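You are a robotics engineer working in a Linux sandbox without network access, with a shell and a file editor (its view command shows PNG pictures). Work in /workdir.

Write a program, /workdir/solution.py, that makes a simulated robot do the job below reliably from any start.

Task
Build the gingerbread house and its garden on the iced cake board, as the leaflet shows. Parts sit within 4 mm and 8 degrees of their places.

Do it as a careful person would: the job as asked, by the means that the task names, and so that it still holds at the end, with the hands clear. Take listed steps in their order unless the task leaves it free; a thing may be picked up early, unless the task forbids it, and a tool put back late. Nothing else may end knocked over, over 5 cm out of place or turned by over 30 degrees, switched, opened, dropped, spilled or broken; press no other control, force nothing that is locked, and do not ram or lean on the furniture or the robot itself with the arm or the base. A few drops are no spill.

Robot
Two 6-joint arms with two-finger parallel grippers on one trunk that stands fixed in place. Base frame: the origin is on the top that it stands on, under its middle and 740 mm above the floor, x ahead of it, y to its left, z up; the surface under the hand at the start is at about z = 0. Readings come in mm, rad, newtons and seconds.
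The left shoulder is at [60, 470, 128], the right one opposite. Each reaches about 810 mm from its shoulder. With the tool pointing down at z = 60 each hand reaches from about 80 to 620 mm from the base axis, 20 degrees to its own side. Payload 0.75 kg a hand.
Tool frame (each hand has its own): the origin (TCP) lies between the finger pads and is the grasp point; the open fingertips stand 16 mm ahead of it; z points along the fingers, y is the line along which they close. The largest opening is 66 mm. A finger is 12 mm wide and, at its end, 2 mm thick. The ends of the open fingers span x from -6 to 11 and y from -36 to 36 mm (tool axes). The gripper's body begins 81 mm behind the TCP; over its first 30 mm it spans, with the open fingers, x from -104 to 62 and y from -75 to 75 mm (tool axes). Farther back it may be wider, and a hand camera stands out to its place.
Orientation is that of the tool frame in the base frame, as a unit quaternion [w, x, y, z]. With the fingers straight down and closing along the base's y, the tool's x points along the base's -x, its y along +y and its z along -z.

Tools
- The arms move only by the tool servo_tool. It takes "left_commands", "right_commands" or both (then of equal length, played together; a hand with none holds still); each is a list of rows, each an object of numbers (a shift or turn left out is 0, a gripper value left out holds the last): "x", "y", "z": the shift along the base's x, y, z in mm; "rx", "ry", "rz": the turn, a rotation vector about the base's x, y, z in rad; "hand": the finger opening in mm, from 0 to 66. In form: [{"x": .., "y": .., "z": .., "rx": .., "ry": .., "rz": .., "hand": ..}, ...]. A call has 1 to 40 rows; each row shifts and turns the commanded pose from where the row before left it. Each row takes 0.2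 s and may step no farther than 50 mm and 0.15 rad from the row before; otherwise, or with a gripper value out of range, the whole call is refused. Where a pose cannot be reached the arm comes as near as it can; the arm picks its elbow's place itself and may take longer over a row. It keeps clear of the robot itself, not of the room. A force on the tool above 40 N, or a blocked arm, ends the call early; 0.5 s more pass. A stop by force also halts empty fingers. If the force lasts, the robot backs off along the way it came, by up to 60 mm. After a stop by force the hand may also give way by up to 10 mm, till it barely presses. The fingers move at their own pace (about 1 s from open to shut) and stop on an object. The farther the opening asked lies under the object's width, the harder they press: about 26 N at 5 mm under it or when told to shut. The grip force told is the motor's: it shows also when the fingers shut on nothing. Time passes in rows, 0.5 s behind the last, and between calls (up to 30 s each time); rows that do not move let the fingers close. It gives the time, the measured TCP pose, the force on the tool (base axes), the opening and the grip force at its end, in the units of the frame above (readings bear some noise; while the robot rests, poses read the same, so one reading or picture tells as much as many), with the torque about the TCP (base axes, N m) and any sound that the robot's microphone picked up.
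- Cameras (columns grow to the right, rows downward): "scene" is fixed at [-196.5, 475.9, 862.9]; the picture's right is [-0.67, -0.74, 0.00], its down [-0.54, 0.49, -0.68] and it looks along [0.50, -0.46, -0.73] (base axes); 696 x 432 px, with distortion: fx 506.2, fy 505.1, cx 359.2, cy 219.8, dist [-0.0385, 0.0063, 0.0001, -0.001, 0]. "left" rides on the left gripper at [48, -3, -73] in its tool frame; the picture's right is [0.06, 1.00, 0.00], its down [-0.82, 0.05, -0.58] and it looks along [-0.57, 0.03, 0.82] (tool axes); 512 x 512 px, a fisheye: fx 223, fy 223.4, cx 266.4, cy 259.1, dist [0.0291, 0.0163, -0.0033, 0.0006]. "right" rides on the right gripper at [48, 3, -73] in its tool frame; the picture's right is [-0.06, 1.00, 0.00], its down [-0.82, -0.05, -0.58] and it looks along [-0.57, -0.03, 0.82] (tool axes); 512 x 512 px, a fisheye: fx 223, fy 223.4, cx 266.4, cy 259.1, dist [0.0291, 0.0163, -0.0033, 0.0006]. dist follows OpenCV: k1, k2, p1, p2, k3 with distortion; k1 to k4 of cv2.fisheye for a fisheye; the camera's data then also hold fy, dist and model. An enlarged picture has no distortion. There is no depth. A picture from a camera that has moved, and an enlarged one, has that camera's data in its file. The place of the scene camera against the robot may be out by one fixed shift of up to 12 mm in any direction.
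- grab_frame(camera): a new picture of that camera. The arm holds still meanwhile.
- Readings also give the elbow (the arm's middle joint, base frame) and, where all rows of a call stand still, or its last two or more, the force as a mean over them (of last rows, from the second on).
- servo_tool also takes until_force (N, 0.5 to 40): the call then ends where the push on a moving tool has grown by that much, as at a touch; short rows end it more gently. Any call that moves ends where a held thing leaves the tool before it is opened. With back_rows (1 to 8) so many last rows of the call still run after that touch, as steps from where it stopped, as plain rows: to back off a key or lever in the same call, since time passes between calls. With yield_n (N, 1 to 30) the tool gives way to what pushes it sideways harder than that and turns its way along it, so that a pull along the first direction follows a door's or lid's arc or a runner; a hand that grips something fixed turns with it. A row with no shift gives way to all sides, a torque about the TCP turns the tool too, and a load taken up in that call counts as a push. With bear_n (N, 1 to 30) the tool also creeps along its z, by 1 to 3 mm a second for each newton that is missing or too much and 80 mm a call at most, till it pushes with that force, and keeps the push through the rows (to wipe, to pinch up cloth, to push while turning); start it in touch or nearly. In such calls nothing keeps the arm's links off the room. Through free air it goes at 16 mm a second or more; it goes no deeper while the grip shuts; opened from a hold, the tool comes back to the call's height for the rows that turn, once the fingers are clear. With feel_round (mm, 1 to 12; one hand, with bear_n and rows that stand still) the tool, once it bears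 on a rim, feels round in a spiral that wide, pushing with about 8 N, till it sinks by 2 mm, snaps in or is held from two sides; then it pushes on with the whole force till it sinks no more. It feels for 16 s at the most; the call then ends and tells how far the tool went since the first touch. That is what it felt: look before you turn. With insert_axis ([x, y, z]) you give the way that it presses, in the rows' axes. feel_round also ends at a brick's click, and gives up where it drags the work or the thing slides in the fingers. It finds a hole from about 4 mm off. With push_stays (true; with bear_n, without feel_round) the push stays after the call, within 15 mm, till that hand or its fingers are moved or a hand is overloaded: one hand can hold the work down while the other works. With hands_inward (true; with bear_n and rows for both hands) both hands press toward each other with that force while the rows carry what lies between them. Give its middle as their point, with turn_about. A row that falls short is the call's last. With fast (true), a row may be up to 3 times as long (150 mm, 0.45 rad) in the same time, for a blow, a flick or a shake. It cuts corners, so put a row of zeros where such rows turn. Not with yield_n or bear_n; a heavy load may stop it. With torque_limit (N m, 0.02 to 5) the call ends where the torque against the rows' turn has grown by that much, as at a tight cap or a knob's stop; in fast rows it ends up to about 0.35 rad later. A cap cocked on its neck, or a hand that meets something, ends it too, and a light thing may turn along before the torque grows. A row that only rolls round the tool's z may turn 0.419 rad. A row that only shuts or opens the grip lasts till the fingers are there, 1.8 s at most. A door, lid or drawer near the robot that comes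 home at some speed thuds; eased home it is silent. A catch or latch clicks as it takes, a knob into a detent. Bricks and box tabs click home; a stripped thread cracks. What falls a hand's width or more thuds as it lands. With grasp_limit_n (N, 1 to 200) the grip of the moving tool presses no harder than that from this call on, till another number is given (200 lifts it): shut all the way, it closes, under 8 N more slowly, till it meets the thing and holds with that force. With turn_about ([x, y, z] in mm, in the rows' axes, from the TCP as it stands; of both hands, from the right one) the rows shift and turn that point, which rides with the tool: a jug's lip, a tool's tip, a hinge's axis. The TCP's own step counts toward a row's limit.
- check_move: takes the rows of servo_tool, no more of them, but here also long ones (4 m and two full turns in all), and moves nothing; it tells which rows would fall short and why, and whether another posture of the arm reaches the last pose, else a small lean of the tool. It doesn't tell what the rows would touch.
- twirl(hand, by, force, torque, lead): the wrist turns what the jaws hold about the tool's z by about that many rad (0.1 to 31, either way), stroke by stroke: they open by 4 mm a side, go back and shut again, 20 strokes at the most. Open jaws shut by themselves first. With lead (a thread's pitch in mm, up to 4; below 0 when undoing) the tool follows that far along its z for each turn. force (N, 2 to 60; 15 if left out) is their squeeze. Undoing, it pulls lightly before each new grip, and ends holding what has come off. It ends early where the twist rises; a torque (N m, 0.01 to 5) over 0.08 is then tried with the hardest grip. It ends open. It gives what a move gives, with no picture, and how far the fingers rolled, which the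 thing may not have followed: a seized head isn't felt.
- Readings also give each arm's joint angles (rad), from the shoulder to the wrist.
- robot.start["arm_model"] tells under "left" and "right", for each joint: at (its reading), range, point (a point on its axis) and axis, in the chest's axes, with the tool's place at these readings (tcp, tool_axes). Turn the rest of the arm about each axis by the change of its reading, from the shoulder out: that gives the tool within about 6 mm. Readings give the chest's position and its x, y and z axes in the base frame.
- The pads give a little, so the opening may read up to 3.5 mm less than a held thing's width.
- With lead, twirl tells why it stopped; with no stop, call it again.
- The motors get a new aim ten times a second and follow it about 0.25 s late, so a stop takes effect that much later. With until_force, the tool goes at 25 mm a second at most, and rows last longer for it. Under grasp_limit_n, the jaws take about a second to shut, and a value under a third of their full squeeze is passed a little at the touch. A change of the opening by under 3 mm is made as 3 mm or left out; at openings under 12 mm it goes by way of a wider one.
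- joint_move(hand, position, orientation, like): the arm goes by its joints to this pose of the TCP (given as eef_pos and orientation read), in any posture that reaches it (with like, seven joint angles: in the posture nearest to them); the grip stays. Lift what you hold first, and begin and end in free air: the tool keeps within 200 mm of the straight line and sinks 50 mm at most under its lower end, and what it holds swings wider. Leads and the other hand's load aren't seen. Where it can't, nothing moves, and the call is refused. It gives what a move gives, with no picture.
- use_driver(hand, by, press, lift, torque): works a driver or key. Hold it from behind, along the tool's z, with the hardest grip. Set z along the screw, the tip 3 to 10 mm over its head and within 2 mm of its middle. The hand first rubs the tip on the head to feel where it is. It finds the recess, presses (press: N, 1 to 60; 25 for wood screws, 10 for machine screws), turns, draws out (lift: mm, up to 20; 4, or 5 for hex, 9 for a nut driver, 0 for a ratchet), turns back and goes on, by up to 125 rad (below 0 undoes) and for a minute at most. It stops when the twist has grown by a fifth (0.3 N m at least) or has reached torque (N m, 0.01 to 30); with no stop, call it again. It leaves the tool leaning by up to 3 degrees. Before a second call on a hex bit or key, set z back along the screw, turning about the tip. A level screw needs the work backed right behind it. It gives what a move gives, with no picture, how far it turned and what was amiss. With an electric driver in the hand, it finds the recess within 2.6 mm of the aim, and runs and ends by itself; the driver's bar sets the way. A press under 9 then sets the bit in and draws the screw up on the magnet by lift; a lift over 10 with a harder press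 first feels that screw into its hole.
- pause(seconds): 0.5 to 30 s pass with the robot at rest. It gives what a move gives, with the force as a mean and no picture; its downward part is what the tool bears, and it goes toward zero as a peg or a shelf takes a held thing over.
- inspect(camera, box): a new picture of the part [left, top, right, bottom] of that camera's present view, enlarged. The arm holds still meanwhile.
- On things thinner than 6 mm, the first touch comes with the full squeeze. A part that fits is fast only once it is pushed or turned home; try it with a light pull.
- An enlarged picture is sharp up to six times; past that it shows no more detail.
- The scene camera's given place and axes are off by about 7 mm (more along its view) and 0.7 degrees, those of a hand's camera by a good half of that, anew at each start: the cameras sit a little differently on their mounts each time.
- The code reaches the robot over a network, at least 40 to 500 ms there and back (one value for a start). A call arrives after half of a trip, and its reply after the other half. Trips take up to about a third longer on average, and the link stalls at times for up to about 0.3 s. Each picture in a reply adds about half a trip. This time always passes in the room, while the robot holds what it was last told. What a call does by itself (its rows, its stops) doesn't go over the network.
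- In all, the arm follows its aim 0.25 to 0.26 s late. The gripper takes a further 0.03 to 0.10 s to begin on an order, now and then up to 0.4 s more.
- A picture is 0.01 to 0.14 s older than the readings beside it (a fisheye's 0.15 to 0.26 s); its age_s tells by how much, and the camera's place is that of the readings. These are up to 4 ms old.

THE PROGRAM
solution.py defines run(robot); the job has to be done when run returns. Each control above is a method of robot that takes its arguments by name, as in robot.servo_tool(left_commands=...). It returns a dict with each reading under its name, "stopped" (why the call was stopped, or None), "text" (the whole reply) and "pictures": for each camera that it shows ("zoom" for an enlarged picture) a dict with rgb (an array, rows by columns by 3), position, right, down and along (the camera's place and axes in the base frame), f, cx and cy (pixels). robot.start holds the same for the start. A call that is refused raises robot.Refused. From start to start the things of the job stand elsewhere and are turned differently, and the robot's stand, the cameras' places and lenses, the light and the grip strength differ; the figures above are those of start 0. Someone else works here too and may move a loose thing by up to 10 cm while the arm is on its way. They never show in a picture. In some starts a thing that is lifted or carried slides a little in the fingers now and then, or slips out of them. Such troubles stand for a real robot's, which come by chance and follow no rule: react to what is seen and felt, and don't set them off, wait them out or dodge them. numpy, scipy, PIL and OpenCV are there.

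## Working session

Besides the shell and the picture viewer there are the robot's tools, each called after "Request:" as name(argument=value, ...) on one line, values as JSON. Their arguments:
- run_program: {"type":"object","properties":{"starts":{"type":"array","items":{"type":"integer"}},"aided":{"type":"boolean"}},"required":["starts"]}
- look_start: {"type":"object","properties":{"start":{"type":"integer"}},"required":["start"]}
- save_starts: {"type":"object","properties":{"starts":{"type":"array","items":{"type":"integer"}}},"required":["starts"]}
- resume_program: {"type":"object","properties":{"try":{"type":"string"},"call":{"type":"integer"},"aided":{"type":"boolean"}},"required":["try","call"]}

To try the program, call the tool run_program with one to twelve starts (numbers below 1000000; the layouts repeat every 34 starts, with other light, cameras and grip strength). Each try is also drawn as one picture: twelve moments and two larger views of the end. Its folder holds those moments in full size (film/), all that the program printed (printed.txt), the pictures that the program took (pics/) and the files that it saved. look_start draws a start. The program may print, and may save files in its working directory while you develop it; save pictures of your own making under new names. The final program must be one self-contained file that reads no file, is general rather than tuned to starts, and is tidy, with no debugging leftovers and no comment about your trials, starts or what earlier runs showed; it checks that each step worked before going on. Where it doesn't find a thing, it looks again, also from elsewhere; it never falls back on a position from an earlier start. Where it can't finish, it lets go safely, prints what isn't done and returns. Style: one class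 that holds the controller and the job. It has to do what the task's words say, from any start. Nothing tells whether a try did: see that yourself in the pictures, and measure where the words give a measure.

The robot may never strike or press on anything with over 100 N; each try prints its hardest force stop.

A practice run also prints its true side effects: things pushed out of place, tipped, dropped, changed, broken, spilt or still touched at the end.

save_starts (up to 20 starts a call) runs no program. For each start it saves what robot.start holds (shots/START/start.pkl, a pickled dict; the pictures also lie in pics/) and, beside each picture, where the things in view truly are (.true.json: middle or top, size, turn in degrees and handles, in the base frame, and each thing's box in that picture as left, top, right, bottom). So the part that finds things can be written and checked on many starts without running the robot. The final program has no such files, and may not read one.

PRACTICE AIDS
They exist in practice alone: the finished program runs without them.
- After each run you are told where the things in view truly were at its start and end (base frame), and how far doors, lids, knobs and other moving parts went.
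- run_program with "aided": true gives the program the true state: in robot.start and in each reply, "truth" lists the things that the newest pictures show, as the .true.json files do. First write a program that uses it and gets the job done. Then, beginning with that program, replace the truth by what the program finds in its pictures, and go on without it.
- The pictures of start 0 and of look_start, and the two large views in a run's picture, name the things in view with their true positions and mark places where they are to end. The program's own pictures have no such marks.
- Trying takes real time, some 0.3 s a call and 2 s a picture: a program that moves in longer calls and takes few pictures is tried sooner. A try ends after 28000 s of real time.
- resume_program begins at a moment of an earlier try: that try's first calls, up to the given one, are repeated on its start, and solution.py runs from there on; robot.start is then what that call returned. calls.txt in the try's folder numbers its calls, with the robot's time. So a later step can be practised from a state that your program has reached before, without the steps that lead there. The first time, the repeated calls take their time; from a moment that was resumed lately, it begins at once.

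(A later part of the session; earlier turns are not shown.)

```bash
cd /workdir && ls -la . src dev runs && wc -l src/*.py dev/*.py
```

```text
.:
total 144
drwxr-xr-x  9 agent agent  4096 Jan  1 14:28 .
drwxr-xr-x 22 root  root   4096 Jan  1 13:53 ..
drwxr-xr-x  2 agent agent  4096 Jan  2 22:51 dev
drwxr-xr-x  2 agent agent  4096 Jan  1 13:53 pics
drwxr-xr-x 34 agent agent  4096 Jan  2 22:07 runs
drwxr-xr-x 22 agent agent  4096 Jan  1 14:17 shots
-rw-r--r--  1 agent agent 98877 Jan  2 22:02 solution.py
drwxr-xr-x  2 agent agent  4096 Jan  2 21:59 src
drwxr-xr-x  3 agent agent  4096 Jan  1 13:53 start0
drwxr-xr-x 12 agent agent  4096 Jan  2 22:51 tmp

dev:
total 192
drwxr-xr-x 2 agent agent  4096 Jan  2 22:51 .
drwxr-xr-x 9 agent agent  4096 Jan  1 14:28 ..
-rw-r--r-- 1 agent agent  1834 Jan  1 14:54 boardfit.py
-rw-r--r-- 1 agent agent  1618 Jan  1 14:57 boardfit2.py
-rw-r--r-- 1 agent agent   331 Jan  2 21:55 boardtest.py
-rw-r--r-- 1 agent agent  2587 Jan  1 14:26 cam.py
-rw-r--r-- 1 agent agent  4364 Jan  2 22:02 devjob.py
-rw-r--r-- 1 agent agent  4793 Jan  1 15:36 dv.py
-rw-r--r-- 1 agent agent  2786 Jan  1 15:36 ekf1.py
-rw-r--r-- 1 agent agent  2317 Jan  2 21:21 exp_fine.py
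-rw-r--r-- 1 agent agent  1587 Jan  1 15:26 exp_fric.py
-rw-r--r-- 1 agent agent  1730 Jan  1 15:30 exp_two.py
-rw-r--r-- 1 agent agent  2309 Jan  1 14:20 explib.py
-rw-r--r-- 1 agent agent  1887 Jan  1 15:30 explib2.py
-rw-r--r-- 1 agent agent  3260 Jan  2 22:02 fake.py
-rw-r--r-- 1 agent agent   910 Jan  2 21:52 findtest.py
-rw-r--r-- 1 agent agent   692 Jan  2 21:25 fine1.py
-rw-r--r-- 1 agent agent  1671 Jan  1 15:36 fingerfit.py
-rw-r--r-- 1 agent agent   786 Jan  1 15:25 fric1.py
-rw-r--r-- 1 agent agent   893 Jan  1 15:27 fric2.py
-rw-r--r-- 1 agent agent  1673 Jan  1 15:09 kin0.py
-rw-r--r-- 1 agent agent  1717 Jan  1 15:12 kin1.py
-rw-r--r-- 1 agent agent  1883 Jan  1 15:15 kin2.py
-rw-r--r-- 1 agent agent  2041 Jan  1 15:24 kin3.py
-rw-r--r-- 1 agent agent   367 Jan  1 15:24 kin4.py
-rw-r--r-- 1 agent agent  4020 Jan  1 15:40 kitfit.py
-rw-r--r-- 1 agent agent  3007 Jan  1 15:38 kitp.py
-rw-r--r-- 1 agent agent  1034 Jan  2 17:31 lags.py
-rw-r--r-- 1 agent agent   540 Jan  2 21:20 lags2.py
-rw-r--r-- 1 agent agent   514 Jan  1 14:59 logwrap.py
-rw-r--r-- 1 agent agent   396 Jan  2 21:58 main1.py
-rw-r--r-- 1 agent agent  1074 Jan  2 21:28 main2.py
-rw-r--r-- 1 agent agent   467 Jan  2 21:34 masks.py
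-rwxr-xr-x 1 agent agent   262 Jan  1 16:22 mk.sh
-rw-r--r-- 1 agent agent   741 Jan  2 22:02 noway.py
-rw-r--r-- 1 agent agent  2572 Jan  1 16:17 plantest.py
-rw-r--r-- 1 agent agent   998 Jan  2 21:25 plot.py
-rw-r--r-- 1 agent agent  1613 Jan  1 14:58 rect.py
-rw-r--r-- 1 agent agent  2204 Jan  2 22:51 replay.py
-rw-r--r-- 1 agent agent   387 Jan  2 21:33 sv.py
-rw-r--r-- 1 agent agent   861 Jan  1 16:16 t.py
-rw-r--r-- 1 agent agent   705 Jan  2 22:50 truthlog.py
-rw-r--r-- 1 agent agent 13358 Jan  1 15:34 vision_old.py

runs:
total 136
drwxr-xr-x 34 agent agent 4096 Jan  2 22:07 .
drwxr-xr-x  9 agent agent 4096 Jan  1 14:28 ..
drwxr-xr-x  3 agent agent 4096 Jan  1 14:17 002_start1
drwxr-xr-x  4 agent agent 4096 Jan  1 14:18 003_start0
drwxr-xr-x  4 agent agent 4096 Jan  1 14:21 004_start0
drwxr-xr-x  4 agent agent 4096 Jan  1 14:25 005_start0
drwxr-xr-x  4 agent agent 4096 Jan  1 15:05 006_start17
drwxr-xr-x  4 agent agent 4096 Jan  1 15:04 006_start19
drwxr-xr-x  4 agent agent 4096 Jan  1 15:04 006_start2
drwxr-xr-x  4 agent agent 4096 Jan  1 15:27 007_start17
drwxr-xr-x  4 agent agent 4096 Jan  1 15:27 007_start19
drwxr-xr-x  4 agent agent 4096 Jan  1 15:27 007_start2
drwxr-xr-x  4 agent agent 4096 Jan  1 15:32 008_start3
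drwxr-xr-x  4 agent agent 4096 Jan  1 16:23 009_start16
drwxr-xr-x  4 agent agent 4096 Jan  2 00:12 010_start2
drwxr-xr-x  4 agent agent 4096 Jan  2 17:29 011_start2
drwxr-xr-x  4 agent agent 4096 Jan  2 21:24 012_start2
drwxr-xr-x  4 agent agent 4096 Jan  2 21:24 012_start3
drwxr-xr-x  4 agent agent 4096 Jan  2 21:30 013_start35
drwxr-xr-x  4 agent agent 4096 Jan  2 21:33 013_start38
drwxr-xr-x  4 agent agent 4096 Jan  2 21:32 013_start39
drwxr-xr-x  4 agent agent 4096 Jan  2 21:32 013_start40
drwxr-xr-x  4 agent agent 4096 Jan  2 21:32 013_start41
drwxr-xr-x  4 agent agent 4096 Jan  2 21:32 013_start42
drwxr-xr-x  4 agent agent 4096 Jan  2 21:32 013_start43
drwxr-xr-x  4 agent agent 4096 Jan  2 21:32 013_start44
drwxr-xr-x  4 agent agent 4096 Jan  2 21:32 013_start45
drwxr-xr-x  4 agent agent 4096 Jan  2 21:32 013_start46
drwxr-xr-x  4 agent agent 4096 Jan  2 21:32 013_start47
drwxr-xr-x  4 agent agent 4096 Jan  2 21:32 013_start48
drwxr-xr-x  4 agent agent 4096 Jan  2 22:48 014_start36
drwxr-xr-x  4 agent agent 4096 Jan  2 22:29 014_start37
drwxr-xr-x  4 agent agent 4096 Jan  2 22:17 014_start38
drwxr-xr-x  4 agent agent 4096 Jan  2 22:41 014_start39

src:
total 116
drwxr-xr-x 2 agent agent  4096 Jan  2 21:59 .
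drwxr-xr-x 9 agent agent  4096 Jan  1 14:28 ..
-rw-r--r-- 1 agent agent  3698 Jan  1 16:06 arm.py
-rw-r--r-- 1 agent agent  9530 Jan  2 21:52 find.py
-rw-r--r-- 1 agent agent  9722 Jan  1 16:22 geo.py
-rw-r--r-- 1 agent agent 31292 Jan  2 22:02 job.py
-rw-r--r-- 1 agent agent 10016 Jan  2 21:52 kit.py
-rw-r--r-- 1 agent agent 13575 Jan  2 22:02 plan.py
-rw-r--r-- 1 agent agent  9636 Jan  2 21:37 vision.py
-rw-r--r-- 1 agent agent  6876 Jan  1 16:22 world.py
    70 src/arm.py
   171 src/find.py
   225 src/geo.py
   590 src/job.py
   161 src/kit.py
   256 src/plan.py
   178 src/vision.py
   141 src/world.py
    26 dev/boardfit.py
    25 dev/boardfit2.py
     9 dev/boardtest.py
    40 dev/cam.py
    62 dev/devjob.py
    66 dev/dv.py
    43 dev/ekf1.py
    37 dev/exp_fine.py
    30 dev/exp_fric.py
    26 dev/exp_two.py
    38 dev/explib.py
    35 dev/explib2.py
    53 dev/fake.py
    10 dev/findtest.py
    11 dev/fine1.py
    22 dev/fingerfit.py
    16 dev/fric1.py
    18 dev/fric2.py
    28 dev/kin0.py
    31 dev/kin1.py
    31 dev/kin2.py
    35 dev/kin3.py
     6 dev/kin4.py
    54 dev/kitfit.py
    32 dev/kitp.py
    17 dev/lags.py
     9 dev/lags2.py
    11 dev/logwrap.py
     7 dev/main1.py
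    15 dev/main2.py
    10 dev/masks.py
    11 dev/noway.py
    40 dev/plantest.py
    12 dev/plot.py
    25 dev/rect.py
    36 dev/replay.py
     7 dev/sv.py
    14 dev/t.py
     9 dev/truthlog.py
   247 dev/vision_old.py
  3046 total
```

```bash
cd /workdir && cat src/geo.py src/vision.py
```

```text
import numpy as np
import cv2
from types import SimpleNamespace as Record
from scipy.linalg import block_diag
from scipy.sparse.csgraph import dijkstra
from scipy.spatial import ConvexHull
from scipy.spatial.distance import cdist
from scipy.spatial.transform import Rotation


# ---------------------------------------------------------------- poses

def unit(v):
    v = np.asarray(v, float)
    return v / np.maximum(np.linalg.norm(v, axis=-1, keepdims=True), 1e-12)


def turn(vector):
    """Rotation matrix of a rotation vector."""
    return cv2.Rodrigues(np.asarray(vector, float).reshape(3, 1))[0]


def turn_vector(matrix):
    return Rotation.from_matrix(matrix[:3, :3]).as_rotvec()


def pose(x=0.0, y=0.0, z=0.0, yaw=0.0, pitch=0.0, roll=0.0):
    """A shift in mm and turns in degrees about z, then the new y, then the new x."""
    T = np.eye(4)
    T[:3, :3] = Rotation.from_euler('ZYX', [yaw, pitch, roll], degrees=True).as_matrix()
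    T[:3, 3] = x, y, z
    return T


def frame(position, axes):
    T = np.eye(4)
    T[:3, :3], T[:3, 3] = axes, position
    return T


def inverse(T):
    return frame(-T[:3, :3].T @ T[:3, 3], T[:3, :3].T)


def carry(T, points):
    return np.asarray(points, float) @ T[:3, :3].T + T[:3, 3]


def nudged(T, step):
    """T shifted by step[:3] and turned about its origin by step[3:], both in the outer axes."""
    return frame(T[:3, 3] + step[:3], turn(step[3:]) @ T[:3, :3])


def gap(A, B):
    """The step that nudges A to B."""
    return np.r_[B[:3, 3] - A[:3, 3], turn_vector(B[:3, :3] @ A[:3, :3].T)]


def heading(T):
    return np.degrees(np.arctan2(T[1, 0], T[0, 0]))


def spread(*values):
    """Standard deviations of a pose: three in mm and three in degrees (or one of each)."""
    values = np.repeat(values, 6 // len(values)).astype(float)
    return np.r_[values[:3], np.radians(values[3:])]


# ---------------------------------------------------------------- solids

def solid(*groups):
    """A rigid body from groups of (colour, list of point sets); each point set spans a convex piece."""
    pieces, edges = [], []
    for colour, clouds in groups:
        for cloud in clouds:
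            cloud = np.asarray(cloud, float)
            hull = ConvexHull(cloud)
            planes = hull.equations[np.unique(hull.equations.round(4) + 0.0, axis=0, return_index=True)[1]]
            middle = (cloud.min(0) + cloud.max(0)) / 2
            for face, corners in enumerate(hull.simplices):
                for k, other in enumerate(hull.neighbors[face]):
                    a, b = hull.equations[face, :3], hull.equations[other, :3]
                    if other > face and a @ b < 0.9999:
                        edges.append((*cloud[np.delete(corners, k)], a, b, [len(pieces)] * 3))
            pieces.append((planes, middle, np.linalg.norm(cloud - middle, axis=1).max(), colour, cloud))
    planes = np.tile([0.0, 0.0, 0.0, -1.0], (len(pieces), max(len(p[0]) for p in pieces), 1))
    for k, piece in enumerate(pieces):
        planes[k, :len(piece[0])] = piece[0]
    edges = np.array(edges)
    dots = [np.linspace(a, b, int(min(np.linalg.norm(b - a) / 4, 40)) + 2) for a, b in edges[:, :2]]
    clouds = [p[4] for p in pieces]
    lows, highs = np.array([c.min(0) for c in clouds]), np.array([c.max(0) for c in clouds])
    return Record(planes=planes, middles=np.array([p[1] for p in pieces]), radii=np.array([p[2] for p in pieces]),
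                  colours=np.array([p[3] for p in pieces]), clouds=clouds, corners=np.vstack(clouds),
                  edges=edges[:, :4], owners=edges[:, 4, 0].astype(int), lows=lows, highs=highs,
                  dots=np.unique(np.vstack(dots).round(1), axis=0), middle=(lows.min(0) + highs.max(0)) / 2,
                  half=(highs.max(0) - lows.min(0)) / 2)


def placed(body, T):
    return Record(body=body, T=T)


def plate(outline, thickness, y=0.0):
    """A convex outline in x and z, made thick along y."""
    return np.array([(x, y + side * thickness / 2, z) for x, z in outline for side in (-1, 1)], float)


def block(xs, ys, zs):
    return np.array([(x, y, z) for x in xs for y in ys for z in zs], float)


def lathe(rings, x=0.0, y=0.0, sides=20):
    """A round piece about the z axis from (radius, height) pairs."""
    angles = np.arange(sides) * 2 * np.pi / sides
    return np.array([(x + r * np.cos(a), y + r * np.sin(a), z) for r, z in rings for a in angles])


def mirrored(clouds):
    return [np.asarray(cloud, float) * [side, 1, 1] for cloud in clouds for side in (1, -1)]


def cast(body, T, origin, rays):
    """Distance along each unit ray to the body at pose T (inf where it misses), and the piece that it meets."""
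    start, rays = (origin - T[:3, 3]) @ T[:3, :3], rays @ T[:3, :3]
    offsets = body.middles - start
    along = rays @ offsets.T
    ray, piece = np.nonzero(((offsets ** 2).sum(1) - along ** 2 < body.radii ** 2) & (along > -body.radii))
    depth, met = np.full(len(rays), np.inf), np.zeros(len(rays), int)
    if len(ray):
        height = (body.planes[:, :, :3] @ start + body.planes[:, :, 3])[piece]
        rate = np.einsum('npk,nk->np', body.planes[piece, :, :3], rays[ray])
        rate[rate == 0] = 1e-12
        crossing = -height / rate
        enter = np.where(rate < 0, crossing, 0.0).max(1).clip(0)
        hit = np.nonzero(enter < np.where(rate > 0, crossing, np.inf).min(1))[0]
        hit = hit[np.argsort(-enter[hit])]
        depth[ray[hit]], met[ray[hit]] = enter[hit], piece[hit]
    return depth, met


def distances(body, points, limit):
    """About how far points in the body's frame lie outside of it, up to limit; below zero within it."""
    result = np.full(len(points), float(limit))
    near = np.nonzero((np.abs(points - body.middle) < body.half + limit).all(1))[0]
    boxes = np.maximum(body.lows - points[near, None], points[near, None] - body.highs).max(-1)
    point, piece = np.nonzero(boxes < limit)
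    heights = np.einsum('npk,nk->np', body.planes[piece, :, :3], points[near[point]]) + body.planes[piece, :, 3]
    np.minimum.at(result, near[point], np.maximum(heights.max(1), boxes[point, piece]))
    return result


def clearance(group, others, limit=12.0, floor=0.0):
    """The least distance between two groups of things, up to limit; the search ends below floor."""
    for a in group:
        back = inverse(a.T)
        for b in others:
            T = back @ b.T
            apart, spans = carry(T, b.body.middle) - a.body.middle, np.abs(T[:3, :3])
            if (np.abs(apart) < a.body.half + spans @ b.body.half + limit).all() and \
                    (np.abs(apart @ T[:3, :3]) < b.body.half + a.body.half @ spans + limit).all():
                limit = distances(a.body, carry(T, b.body.dots), limit).min()
                if limit >= floor:
                    limit = distances(b.body, carry(inverse(T), a.body.dots), limit).min()
                if limit < floor:
                    return limit
    return limit


def rim(body, T, eye, step):
    """Points on the outlines of the body's pieces as seen from eye; step is their spacing as an angle.

    Gives the points, the outward directions (both in the body's frame) and their pieces."""
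    eye = (eye - T[:3, 3]) @ T[:3, :3]
    a, b, first, second = body.edges.transpose(1, 0, 2)
    sight = unit((a + b) / 2 - eye)
    on = np.nonzero((first * sight).sum(1) * (second * sight).sum(1) < 0)[0]
    size = np.linalg.norm(np.cross(unit(a[on] - eye), unit(b[on] - eye)), axis=1) / step
    counts = np.floor(size + (on * 0.618) % 1).astype(int)
    edge = np.repeat(on, counts)
    share = (np.arange(len(edge)) - np.repeat(np.cumsum(counts) - counts, counts) + 0.5) / np.repeat(counts, counts)
    points = a[edge] + share[:, None] * (b - a)[edge]
    out = unit(np.cross((b - a)[edge], points - eye))
    out *= np.sign((out * (first + second)[edge]).sum(1))[:, None]
    return points, out, body.owners[edge]


# ---------------------------------------------------------------- cameras

def project(view, points):
    """Pixels of points that are given in the camera's frame."""
    x, y, z = np.moveaxis(points, -1, 0)
    k = view.dist
    if view.model == 'fisheye':
        r = np.maximum(np.hypot(x, y), 1e-9)
        t = np.arctan2(r, z)
        t2 = np.minimum(t * t, 2.5)
        scale = t * (1 + t2 * (k[0] + t2 * (k[1] + t2 * (k[2] + t2 * k[3])))) / r
        x, y = x * scale, y * scale
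    else:
        z = np.maximum(z, 1e-3)
        x, y = x / z, y / z
        if view.model == 'radial':
            r2 = np.minimum(x * x + y * y, 2.0)
            scale = 1 + r2 * (k[0] + r2 * (k[1] + r2 * k[4]))
            x, y = (x * scale + 2 * k[2] * x * y + k[3] * (r2 + 2 * x * x),
                    y * scale + 2 * k[3] * x * y + k[2] * (r2 + 2 * y * y))
    return np.stack([view.f * x + view.cx, view.fy * y + view.cy], -1)


def unproject(view, pixels):
    """Unit rays of pixels, in the camera's frame."""
    pixels = np.asarray(pixels, float).reshape(-1, 1, 2)
    K = np.array([[view.f, 0, view.cx], [0, view.fy, view.cy], [0, 0, 1]])
    undo = cv2.fisheye.undistortPoints if view.model == 'fisheye' else cv2.undistortPoints
    return unit(np.c_[undo(pixels, K, view.dist)[:, 0], np.ones(len(pixels))])


def sample(image, pixels):
    """The image's values at pixels, interpolated; NaN outside of it."""
    flat = np.clip(pixels, -9, 9999).reshape(-1, 2).astype(np.float32)
    count = len(flat)
    flat = np.vstack([flat, np.zeros((1024 - count % 1024, 2), np.float32)]).reshape(-1, 1024, 2)
    values = cv2.remap(image, flat, None, cv2.INTER_LINEAR, borderMode=cv2.BORDER_CONSTANT, borderValue=(np.nan,) * 4)
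    return values.reshape((-1,) + image.shape[2:])[:count].reshape(pixels.shape[:-1] + image.shape[2:])
from geo import *

# ---------------------------------------------------------------- pictures

BLUE, WHITE, GINGER, COCOA, GREEN, RED, YELLOW, STRIPED, BLACK, WOOD, OTHER = range(11)


def as_view(picture, tint=(1.0, 1.0, 1.0)):
    """A picture with its camera's lens and its pose as it was read, with the colour cast taken out."""
    axes = np.stack([picture['right'], picture['down'], picture['along']], 1)
    u, _, v = np.linalg.svd(axes)
    model = picture.get('model', 'pinhole')
    return Record(raw=np.asarray(picture['rgb']), rgb=np.asarray(picture['rgb'], np.float32) / np.float32(tint),
                  read=frame(picture['position'], u @ v), model=model, f=float(picture['f']),
                  fy=float(picture.get('fy', picture['f'])), cx=picture['cx'] - 0.5, cy=picture['cy'] - 0.5,
                  dist=np.array(picture.get('dist', [0.0] * 5), float), masks={})


def white_of(pixels):
    """The colour cast and brightness of a camera, from pixels of which the bright grey ones show white things."""
    pixels = np.asarray(pixels, float).reshape(-1, 3)
    pale = pixels[(pixels.min(1) > 90) & (pixels.max(1) < 1.3 * pixels.min(1))]
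    unclipped = pale[pale.max(1) < 252]
    if len(unclipped) < 20:
        return np.ones(3)
    cast_of_light = np.median(unclipped / unclipped[:, 1:2], axis=0)
    return cast_of_light * np.percentile(pale[:, 1], 70) / 215


def ramp(values, low, high):
    return np.clip((values - low) / (high - low), 0, 1)


def likeness(view, colour):
    """How much each pixel looks like one of the kit's colours, from 0 to 1."""
    if colour not in view.masks:
        r, g, b = np.moveaxis(cv2.GaussianBlur(view.rgb, (0, 0), 0.8) + 6, -1, 0)
        warm, deep, top = np.log(r / g), np.log(g / b), np.maximum(r, g)
        view.masks[colour] = {
            BLUE: lambda: ramp(-warm - deep, 0.09, 0.22) * ramp(b, 35, 50),
            WHITE: lambda: ramp(np.abs(warm + deep), 0.36, 0.2) * ramp(np.abs(warm), 0.2, 0.1) * ramp(g, 70, 100),
            GINGER: lambda: ramp(warm, 0.33, 0.48) * ramp(deep, 0.05, 0.2),
            COCOA: lambda: ramp(warm, 0.14, 0.28) * ramp(top, 150, 115) * ramp(warm - deep, -0.08, 0.06),
            GREEN: lambda: ramp(-warm, 0.03, 0.2) * ramp(deep, 0.1, 0.25),
            RED: lambda: ramp(warm - 1.5 * deep.clip(0), 0.3, 0.6) * ramp(r, 50, 70),
            YELLOW: lambda: ramp(deep - warm, 0.33, 0.6) * ramp(np.abs(warm - 0.25), 0.25, 0.15),
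            STRIPED: lambda: ramp(deep, 0.24, 0.12) * ramp(top, 50, 70),
            BLACK: lambda: ramp(top, 85, 60) * ramp(np.abs(warm), 0.22, 0.14) * ramp(np.abs(deep), 0.3, 0.2),
            WOOD: lambda: ramp(deep, 0.12, 0.24) * ramp(warm, -0.05, 0.03) * ramp(warm, 0.45, 0.33),
        }[colour]().astype(np.float32)
    return view.masks[colour]


def first_met(things, origin, rays):
    """Depth, colour and thing's number of what each ray meets first."""
    depth, colour, which = np.full(len(rays), np.inf), np.full(len(rays), OTHER), np.full(len(rays), -1)
    for k, thing in enumerate(things):
        d, piece = cast(thing.body, thing.T, origin, rays)
        nearer = d < depth
        depth[nearer], colour[nearer], which[nearer] = d[nearer], thing.body.colours[piece[nearer]], k
    return depth, colour, which


def white_in(view, thing, things):
    """The camera's white, from the pixels that show a thing's white pieces."""
    pixels = block(np.arange(40, 470, 4), np.arange(40, 470, 4), [0])[:, :2]
    _, colour, which = first_met(things, view.T[:3, 3], unproject(view, pixels) @ view.T[:3, :3].T)
    own = (colour == WHITE) & np.array([each is thing for each in things])[which]
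    return white_of(view.raw[pixels[own, 1].astype(int), pixels[own, 0].astype(int)])


def outline(view, thing, things, spacing=4.0, margin=2.5):
    """Points on the visible outline of a thing, with their outward directions and the colours on both sides."""
    eye = view.T[:3, 3]
    points, out, piece = rim(thing.body, thing.T, eye, spacing / view.f)
    world = carry(thing.T, points)
    local = carry(inverse(view.T), world)
    pixels = project(view, local)
    reach = np.linalg.norm(local, axis=1)
    height, width = view.rgb.shape[:2]
    keep = (local[:, 2] > 0.4 * reach) & (pixels > 3).all(1) & (pixels < [width - 4, height - 4]).all(1)
    keep &= thing.body.colours[piece] != OTHER
    points, out, piece, world, reach = points[keep], out[keep], piece[keep], world[keep], reach[keep]
    aside = out @ thing.T[:3, :3].T * (reach / view.f)[:, None]
    rays = unit(np.vstack([world, world - margin * aside, world + 0.3 * aside, world + margin * aside]) - eye)
    depth, colour, which = (a.reshape(4, -1) for a in first_met(things, eye, rays))
    own = thing.body.colours[piece]
    keep = (depth[0] > reach - 0.6) & (colour[1] == own) & (colour[2] == colour[3])
    keep &= depth[2:].min(0) > reach * (1 - 3 * margin / view.f) - 2
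    keep &= (colour[2] != own) | (depth[2] > reach + 6)
    return Record(view=view, thing=thing, points=points[keep], out=out[keep], inside=own[keep], outside=colour[2][keep])


def in_picture(line):
    """Pixels and outward normals of an outline's points."""
    view = line.view
    T = inverse(view.T) @ line.thing.T
    local = carry(T, line.points)
    pixels = project(view, local)
    along = project(view, local + 0.1 * unit(np.cross(local, line.out @ T[:3, :3].T))) - pixels
    normals = unit(along[:, ::-1] * [1, -1])
    outward = project(view, local + 0.1 * line.out @ T[:3, :3].T) - pixels
    return pixels, normals * np.sign((normals * outward).sum(1))[:, None]


def find_edges(line, reach):
    """Looks along each outline point's normal, up to reach pixels, for the edge of its colour."""
    view, half = line.view, 3
    pixels, normals = in_picture(line)
    count = len(pixels)
    steps = np.arange(-reach - 2 * half, reach + 2 * half + 1)
    path = pixels[:, None] + steps[:, None] * normals[:, None]
    across = 1.2 * (normals[:, ::-1] * [1, -1])[:, None]
    rgb = sum(sample(view.rgb, path + k * across) for k in (-1, 0, 1)) / 3
    like = np.zeros(path.shape[:2], np.float32)
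    for colour in np.unique(line.inside):
        like[line.inside == colour] = sample(likeness(view, colour), path[line.inside == colour])
    dark = sample(likeness(view, BLACK), path)

    def sides(values):
        inner = sum(values[:, half - k:values.shape[1] - half - k] for k in range(1, half + 1)) / half
        return inner, sum(values[:, half + k:values.shape[1] - half + k] for k in range(1, half + 1)) / half

    inner, outer = sides(like)
    mix = rgb - 0.6 * rgb.mean(-1, keepdims=True)
    before, after = sides(mix)
    contrast = np.linalg.norm(before - after, axis=-1)
    same = (line.inside == line.outside)[:, None]
    score = np.where(same, np.minimum(inner, outer) * ramp(contrast, 2, 14), inner - outer)
    score = np.nan_to_num(score * np.where((line.outside == BLACK)[:, None], 1, 1 - sides(dark)[1]))[:, half:-half]
    offsets = steps[2 * half:-2 * half]
    best = np.argmax(score * np.exp(-0.5 * (offsets / (reach + 1.0)) ** 2), axis=1)
    rows = np.arange(count)
    way = unit((before - after)[rows, best + half])
    slope = np.nan_to_num(-np.gradient((mix * way[:, None]).sum(-1), axis=1)).clip(0)
    slope = cv2.GaussianBlur(slope, (5, 1), 0.9) if count else slope
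    near = best[:, None] + 2 * half + np.arange(-2, 3)
    peak = near[rows, np.argmax(slope[rows[:, None], near], axis=1)]
    left, middle, right = (slope[rows, peak + k] for k in (-1, 0, 1))
    bend = 2 * middle - left - right
    line.found = (score[rows, best] > 0.35) & (middle >= left) & (middle >= right) & (bend > 1e-3)
    line.offsets = steps[peak] + 0.5 * (right - left) / np.maximum(bend, 1e-3)
    line.targets, line.normals = pixels + line.offsets[:, None] * normals, normals
    return line


def pixel_rates(view, world):
    """How the pixels of points move as the points move along the outer axes."""
    local = carry(inverse(view.T), world)
    return np.stack([project(view, local + 0.05 * axis) - project(view, local - 0.05 * axis)
                     for axis in view.T[:3, :3]], -1) / 0.1


def stencil(view, thing, things, widths=(2, 5, 9), limit=400):
    """Points just within and just around a thing's outline, with the colour that they have or lack."""
    line = outline(view, thing, things, spacing=3.0)
    keep = line.inside != line.outside
    eye, world = view.T[:3, 3], carry(thing.T, line.points[keep])
    aside = line.out[keep] @ thing.T[:3, :3].T * np.linalg.norm(world - eye, axis=1)[:, None] / view.f
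    steps = np.r_[widths, np.negative(widths)]
    points = (world + steps[:, None, None] * aside).reshape(-1, 3)
    colours, within = np.tile(line.inside[keep], len(steps)), np.repeat(steps < 0, len(world))
    met = first_met(things, eye, unit(points - eye))[1]
    chosen = np.nonzero((met == colours) == within)[0]
    chosen = np.random.default_rng(0).permutation(chosen)[:limit]
    within = within[chosen]
    weights = np.where(within, 1 / max(within.sum(), 8), -1 / max((~within).sum(), 8))
    return Record(view=view, points=points[chosen], colours=colours[chosen], weights=weights)


def agreement(marks, moved=None):
    """How well a stencil fits its picture, up to 1; moved holds its points for many poses."""
    pixels = project(marks.view, carry(inverse(marks.view.T), marks.points if moved is None else moved))
    total = np.zeros(pixels.shape[:-2])
    for colour in np.unique(marks.colours):
        own = marks.colours == colour
        total += np.nan_to_num(sample(likeness(marks.view, colour), pixels[..., own, :])) @ marks.weights[own]
    return total
```

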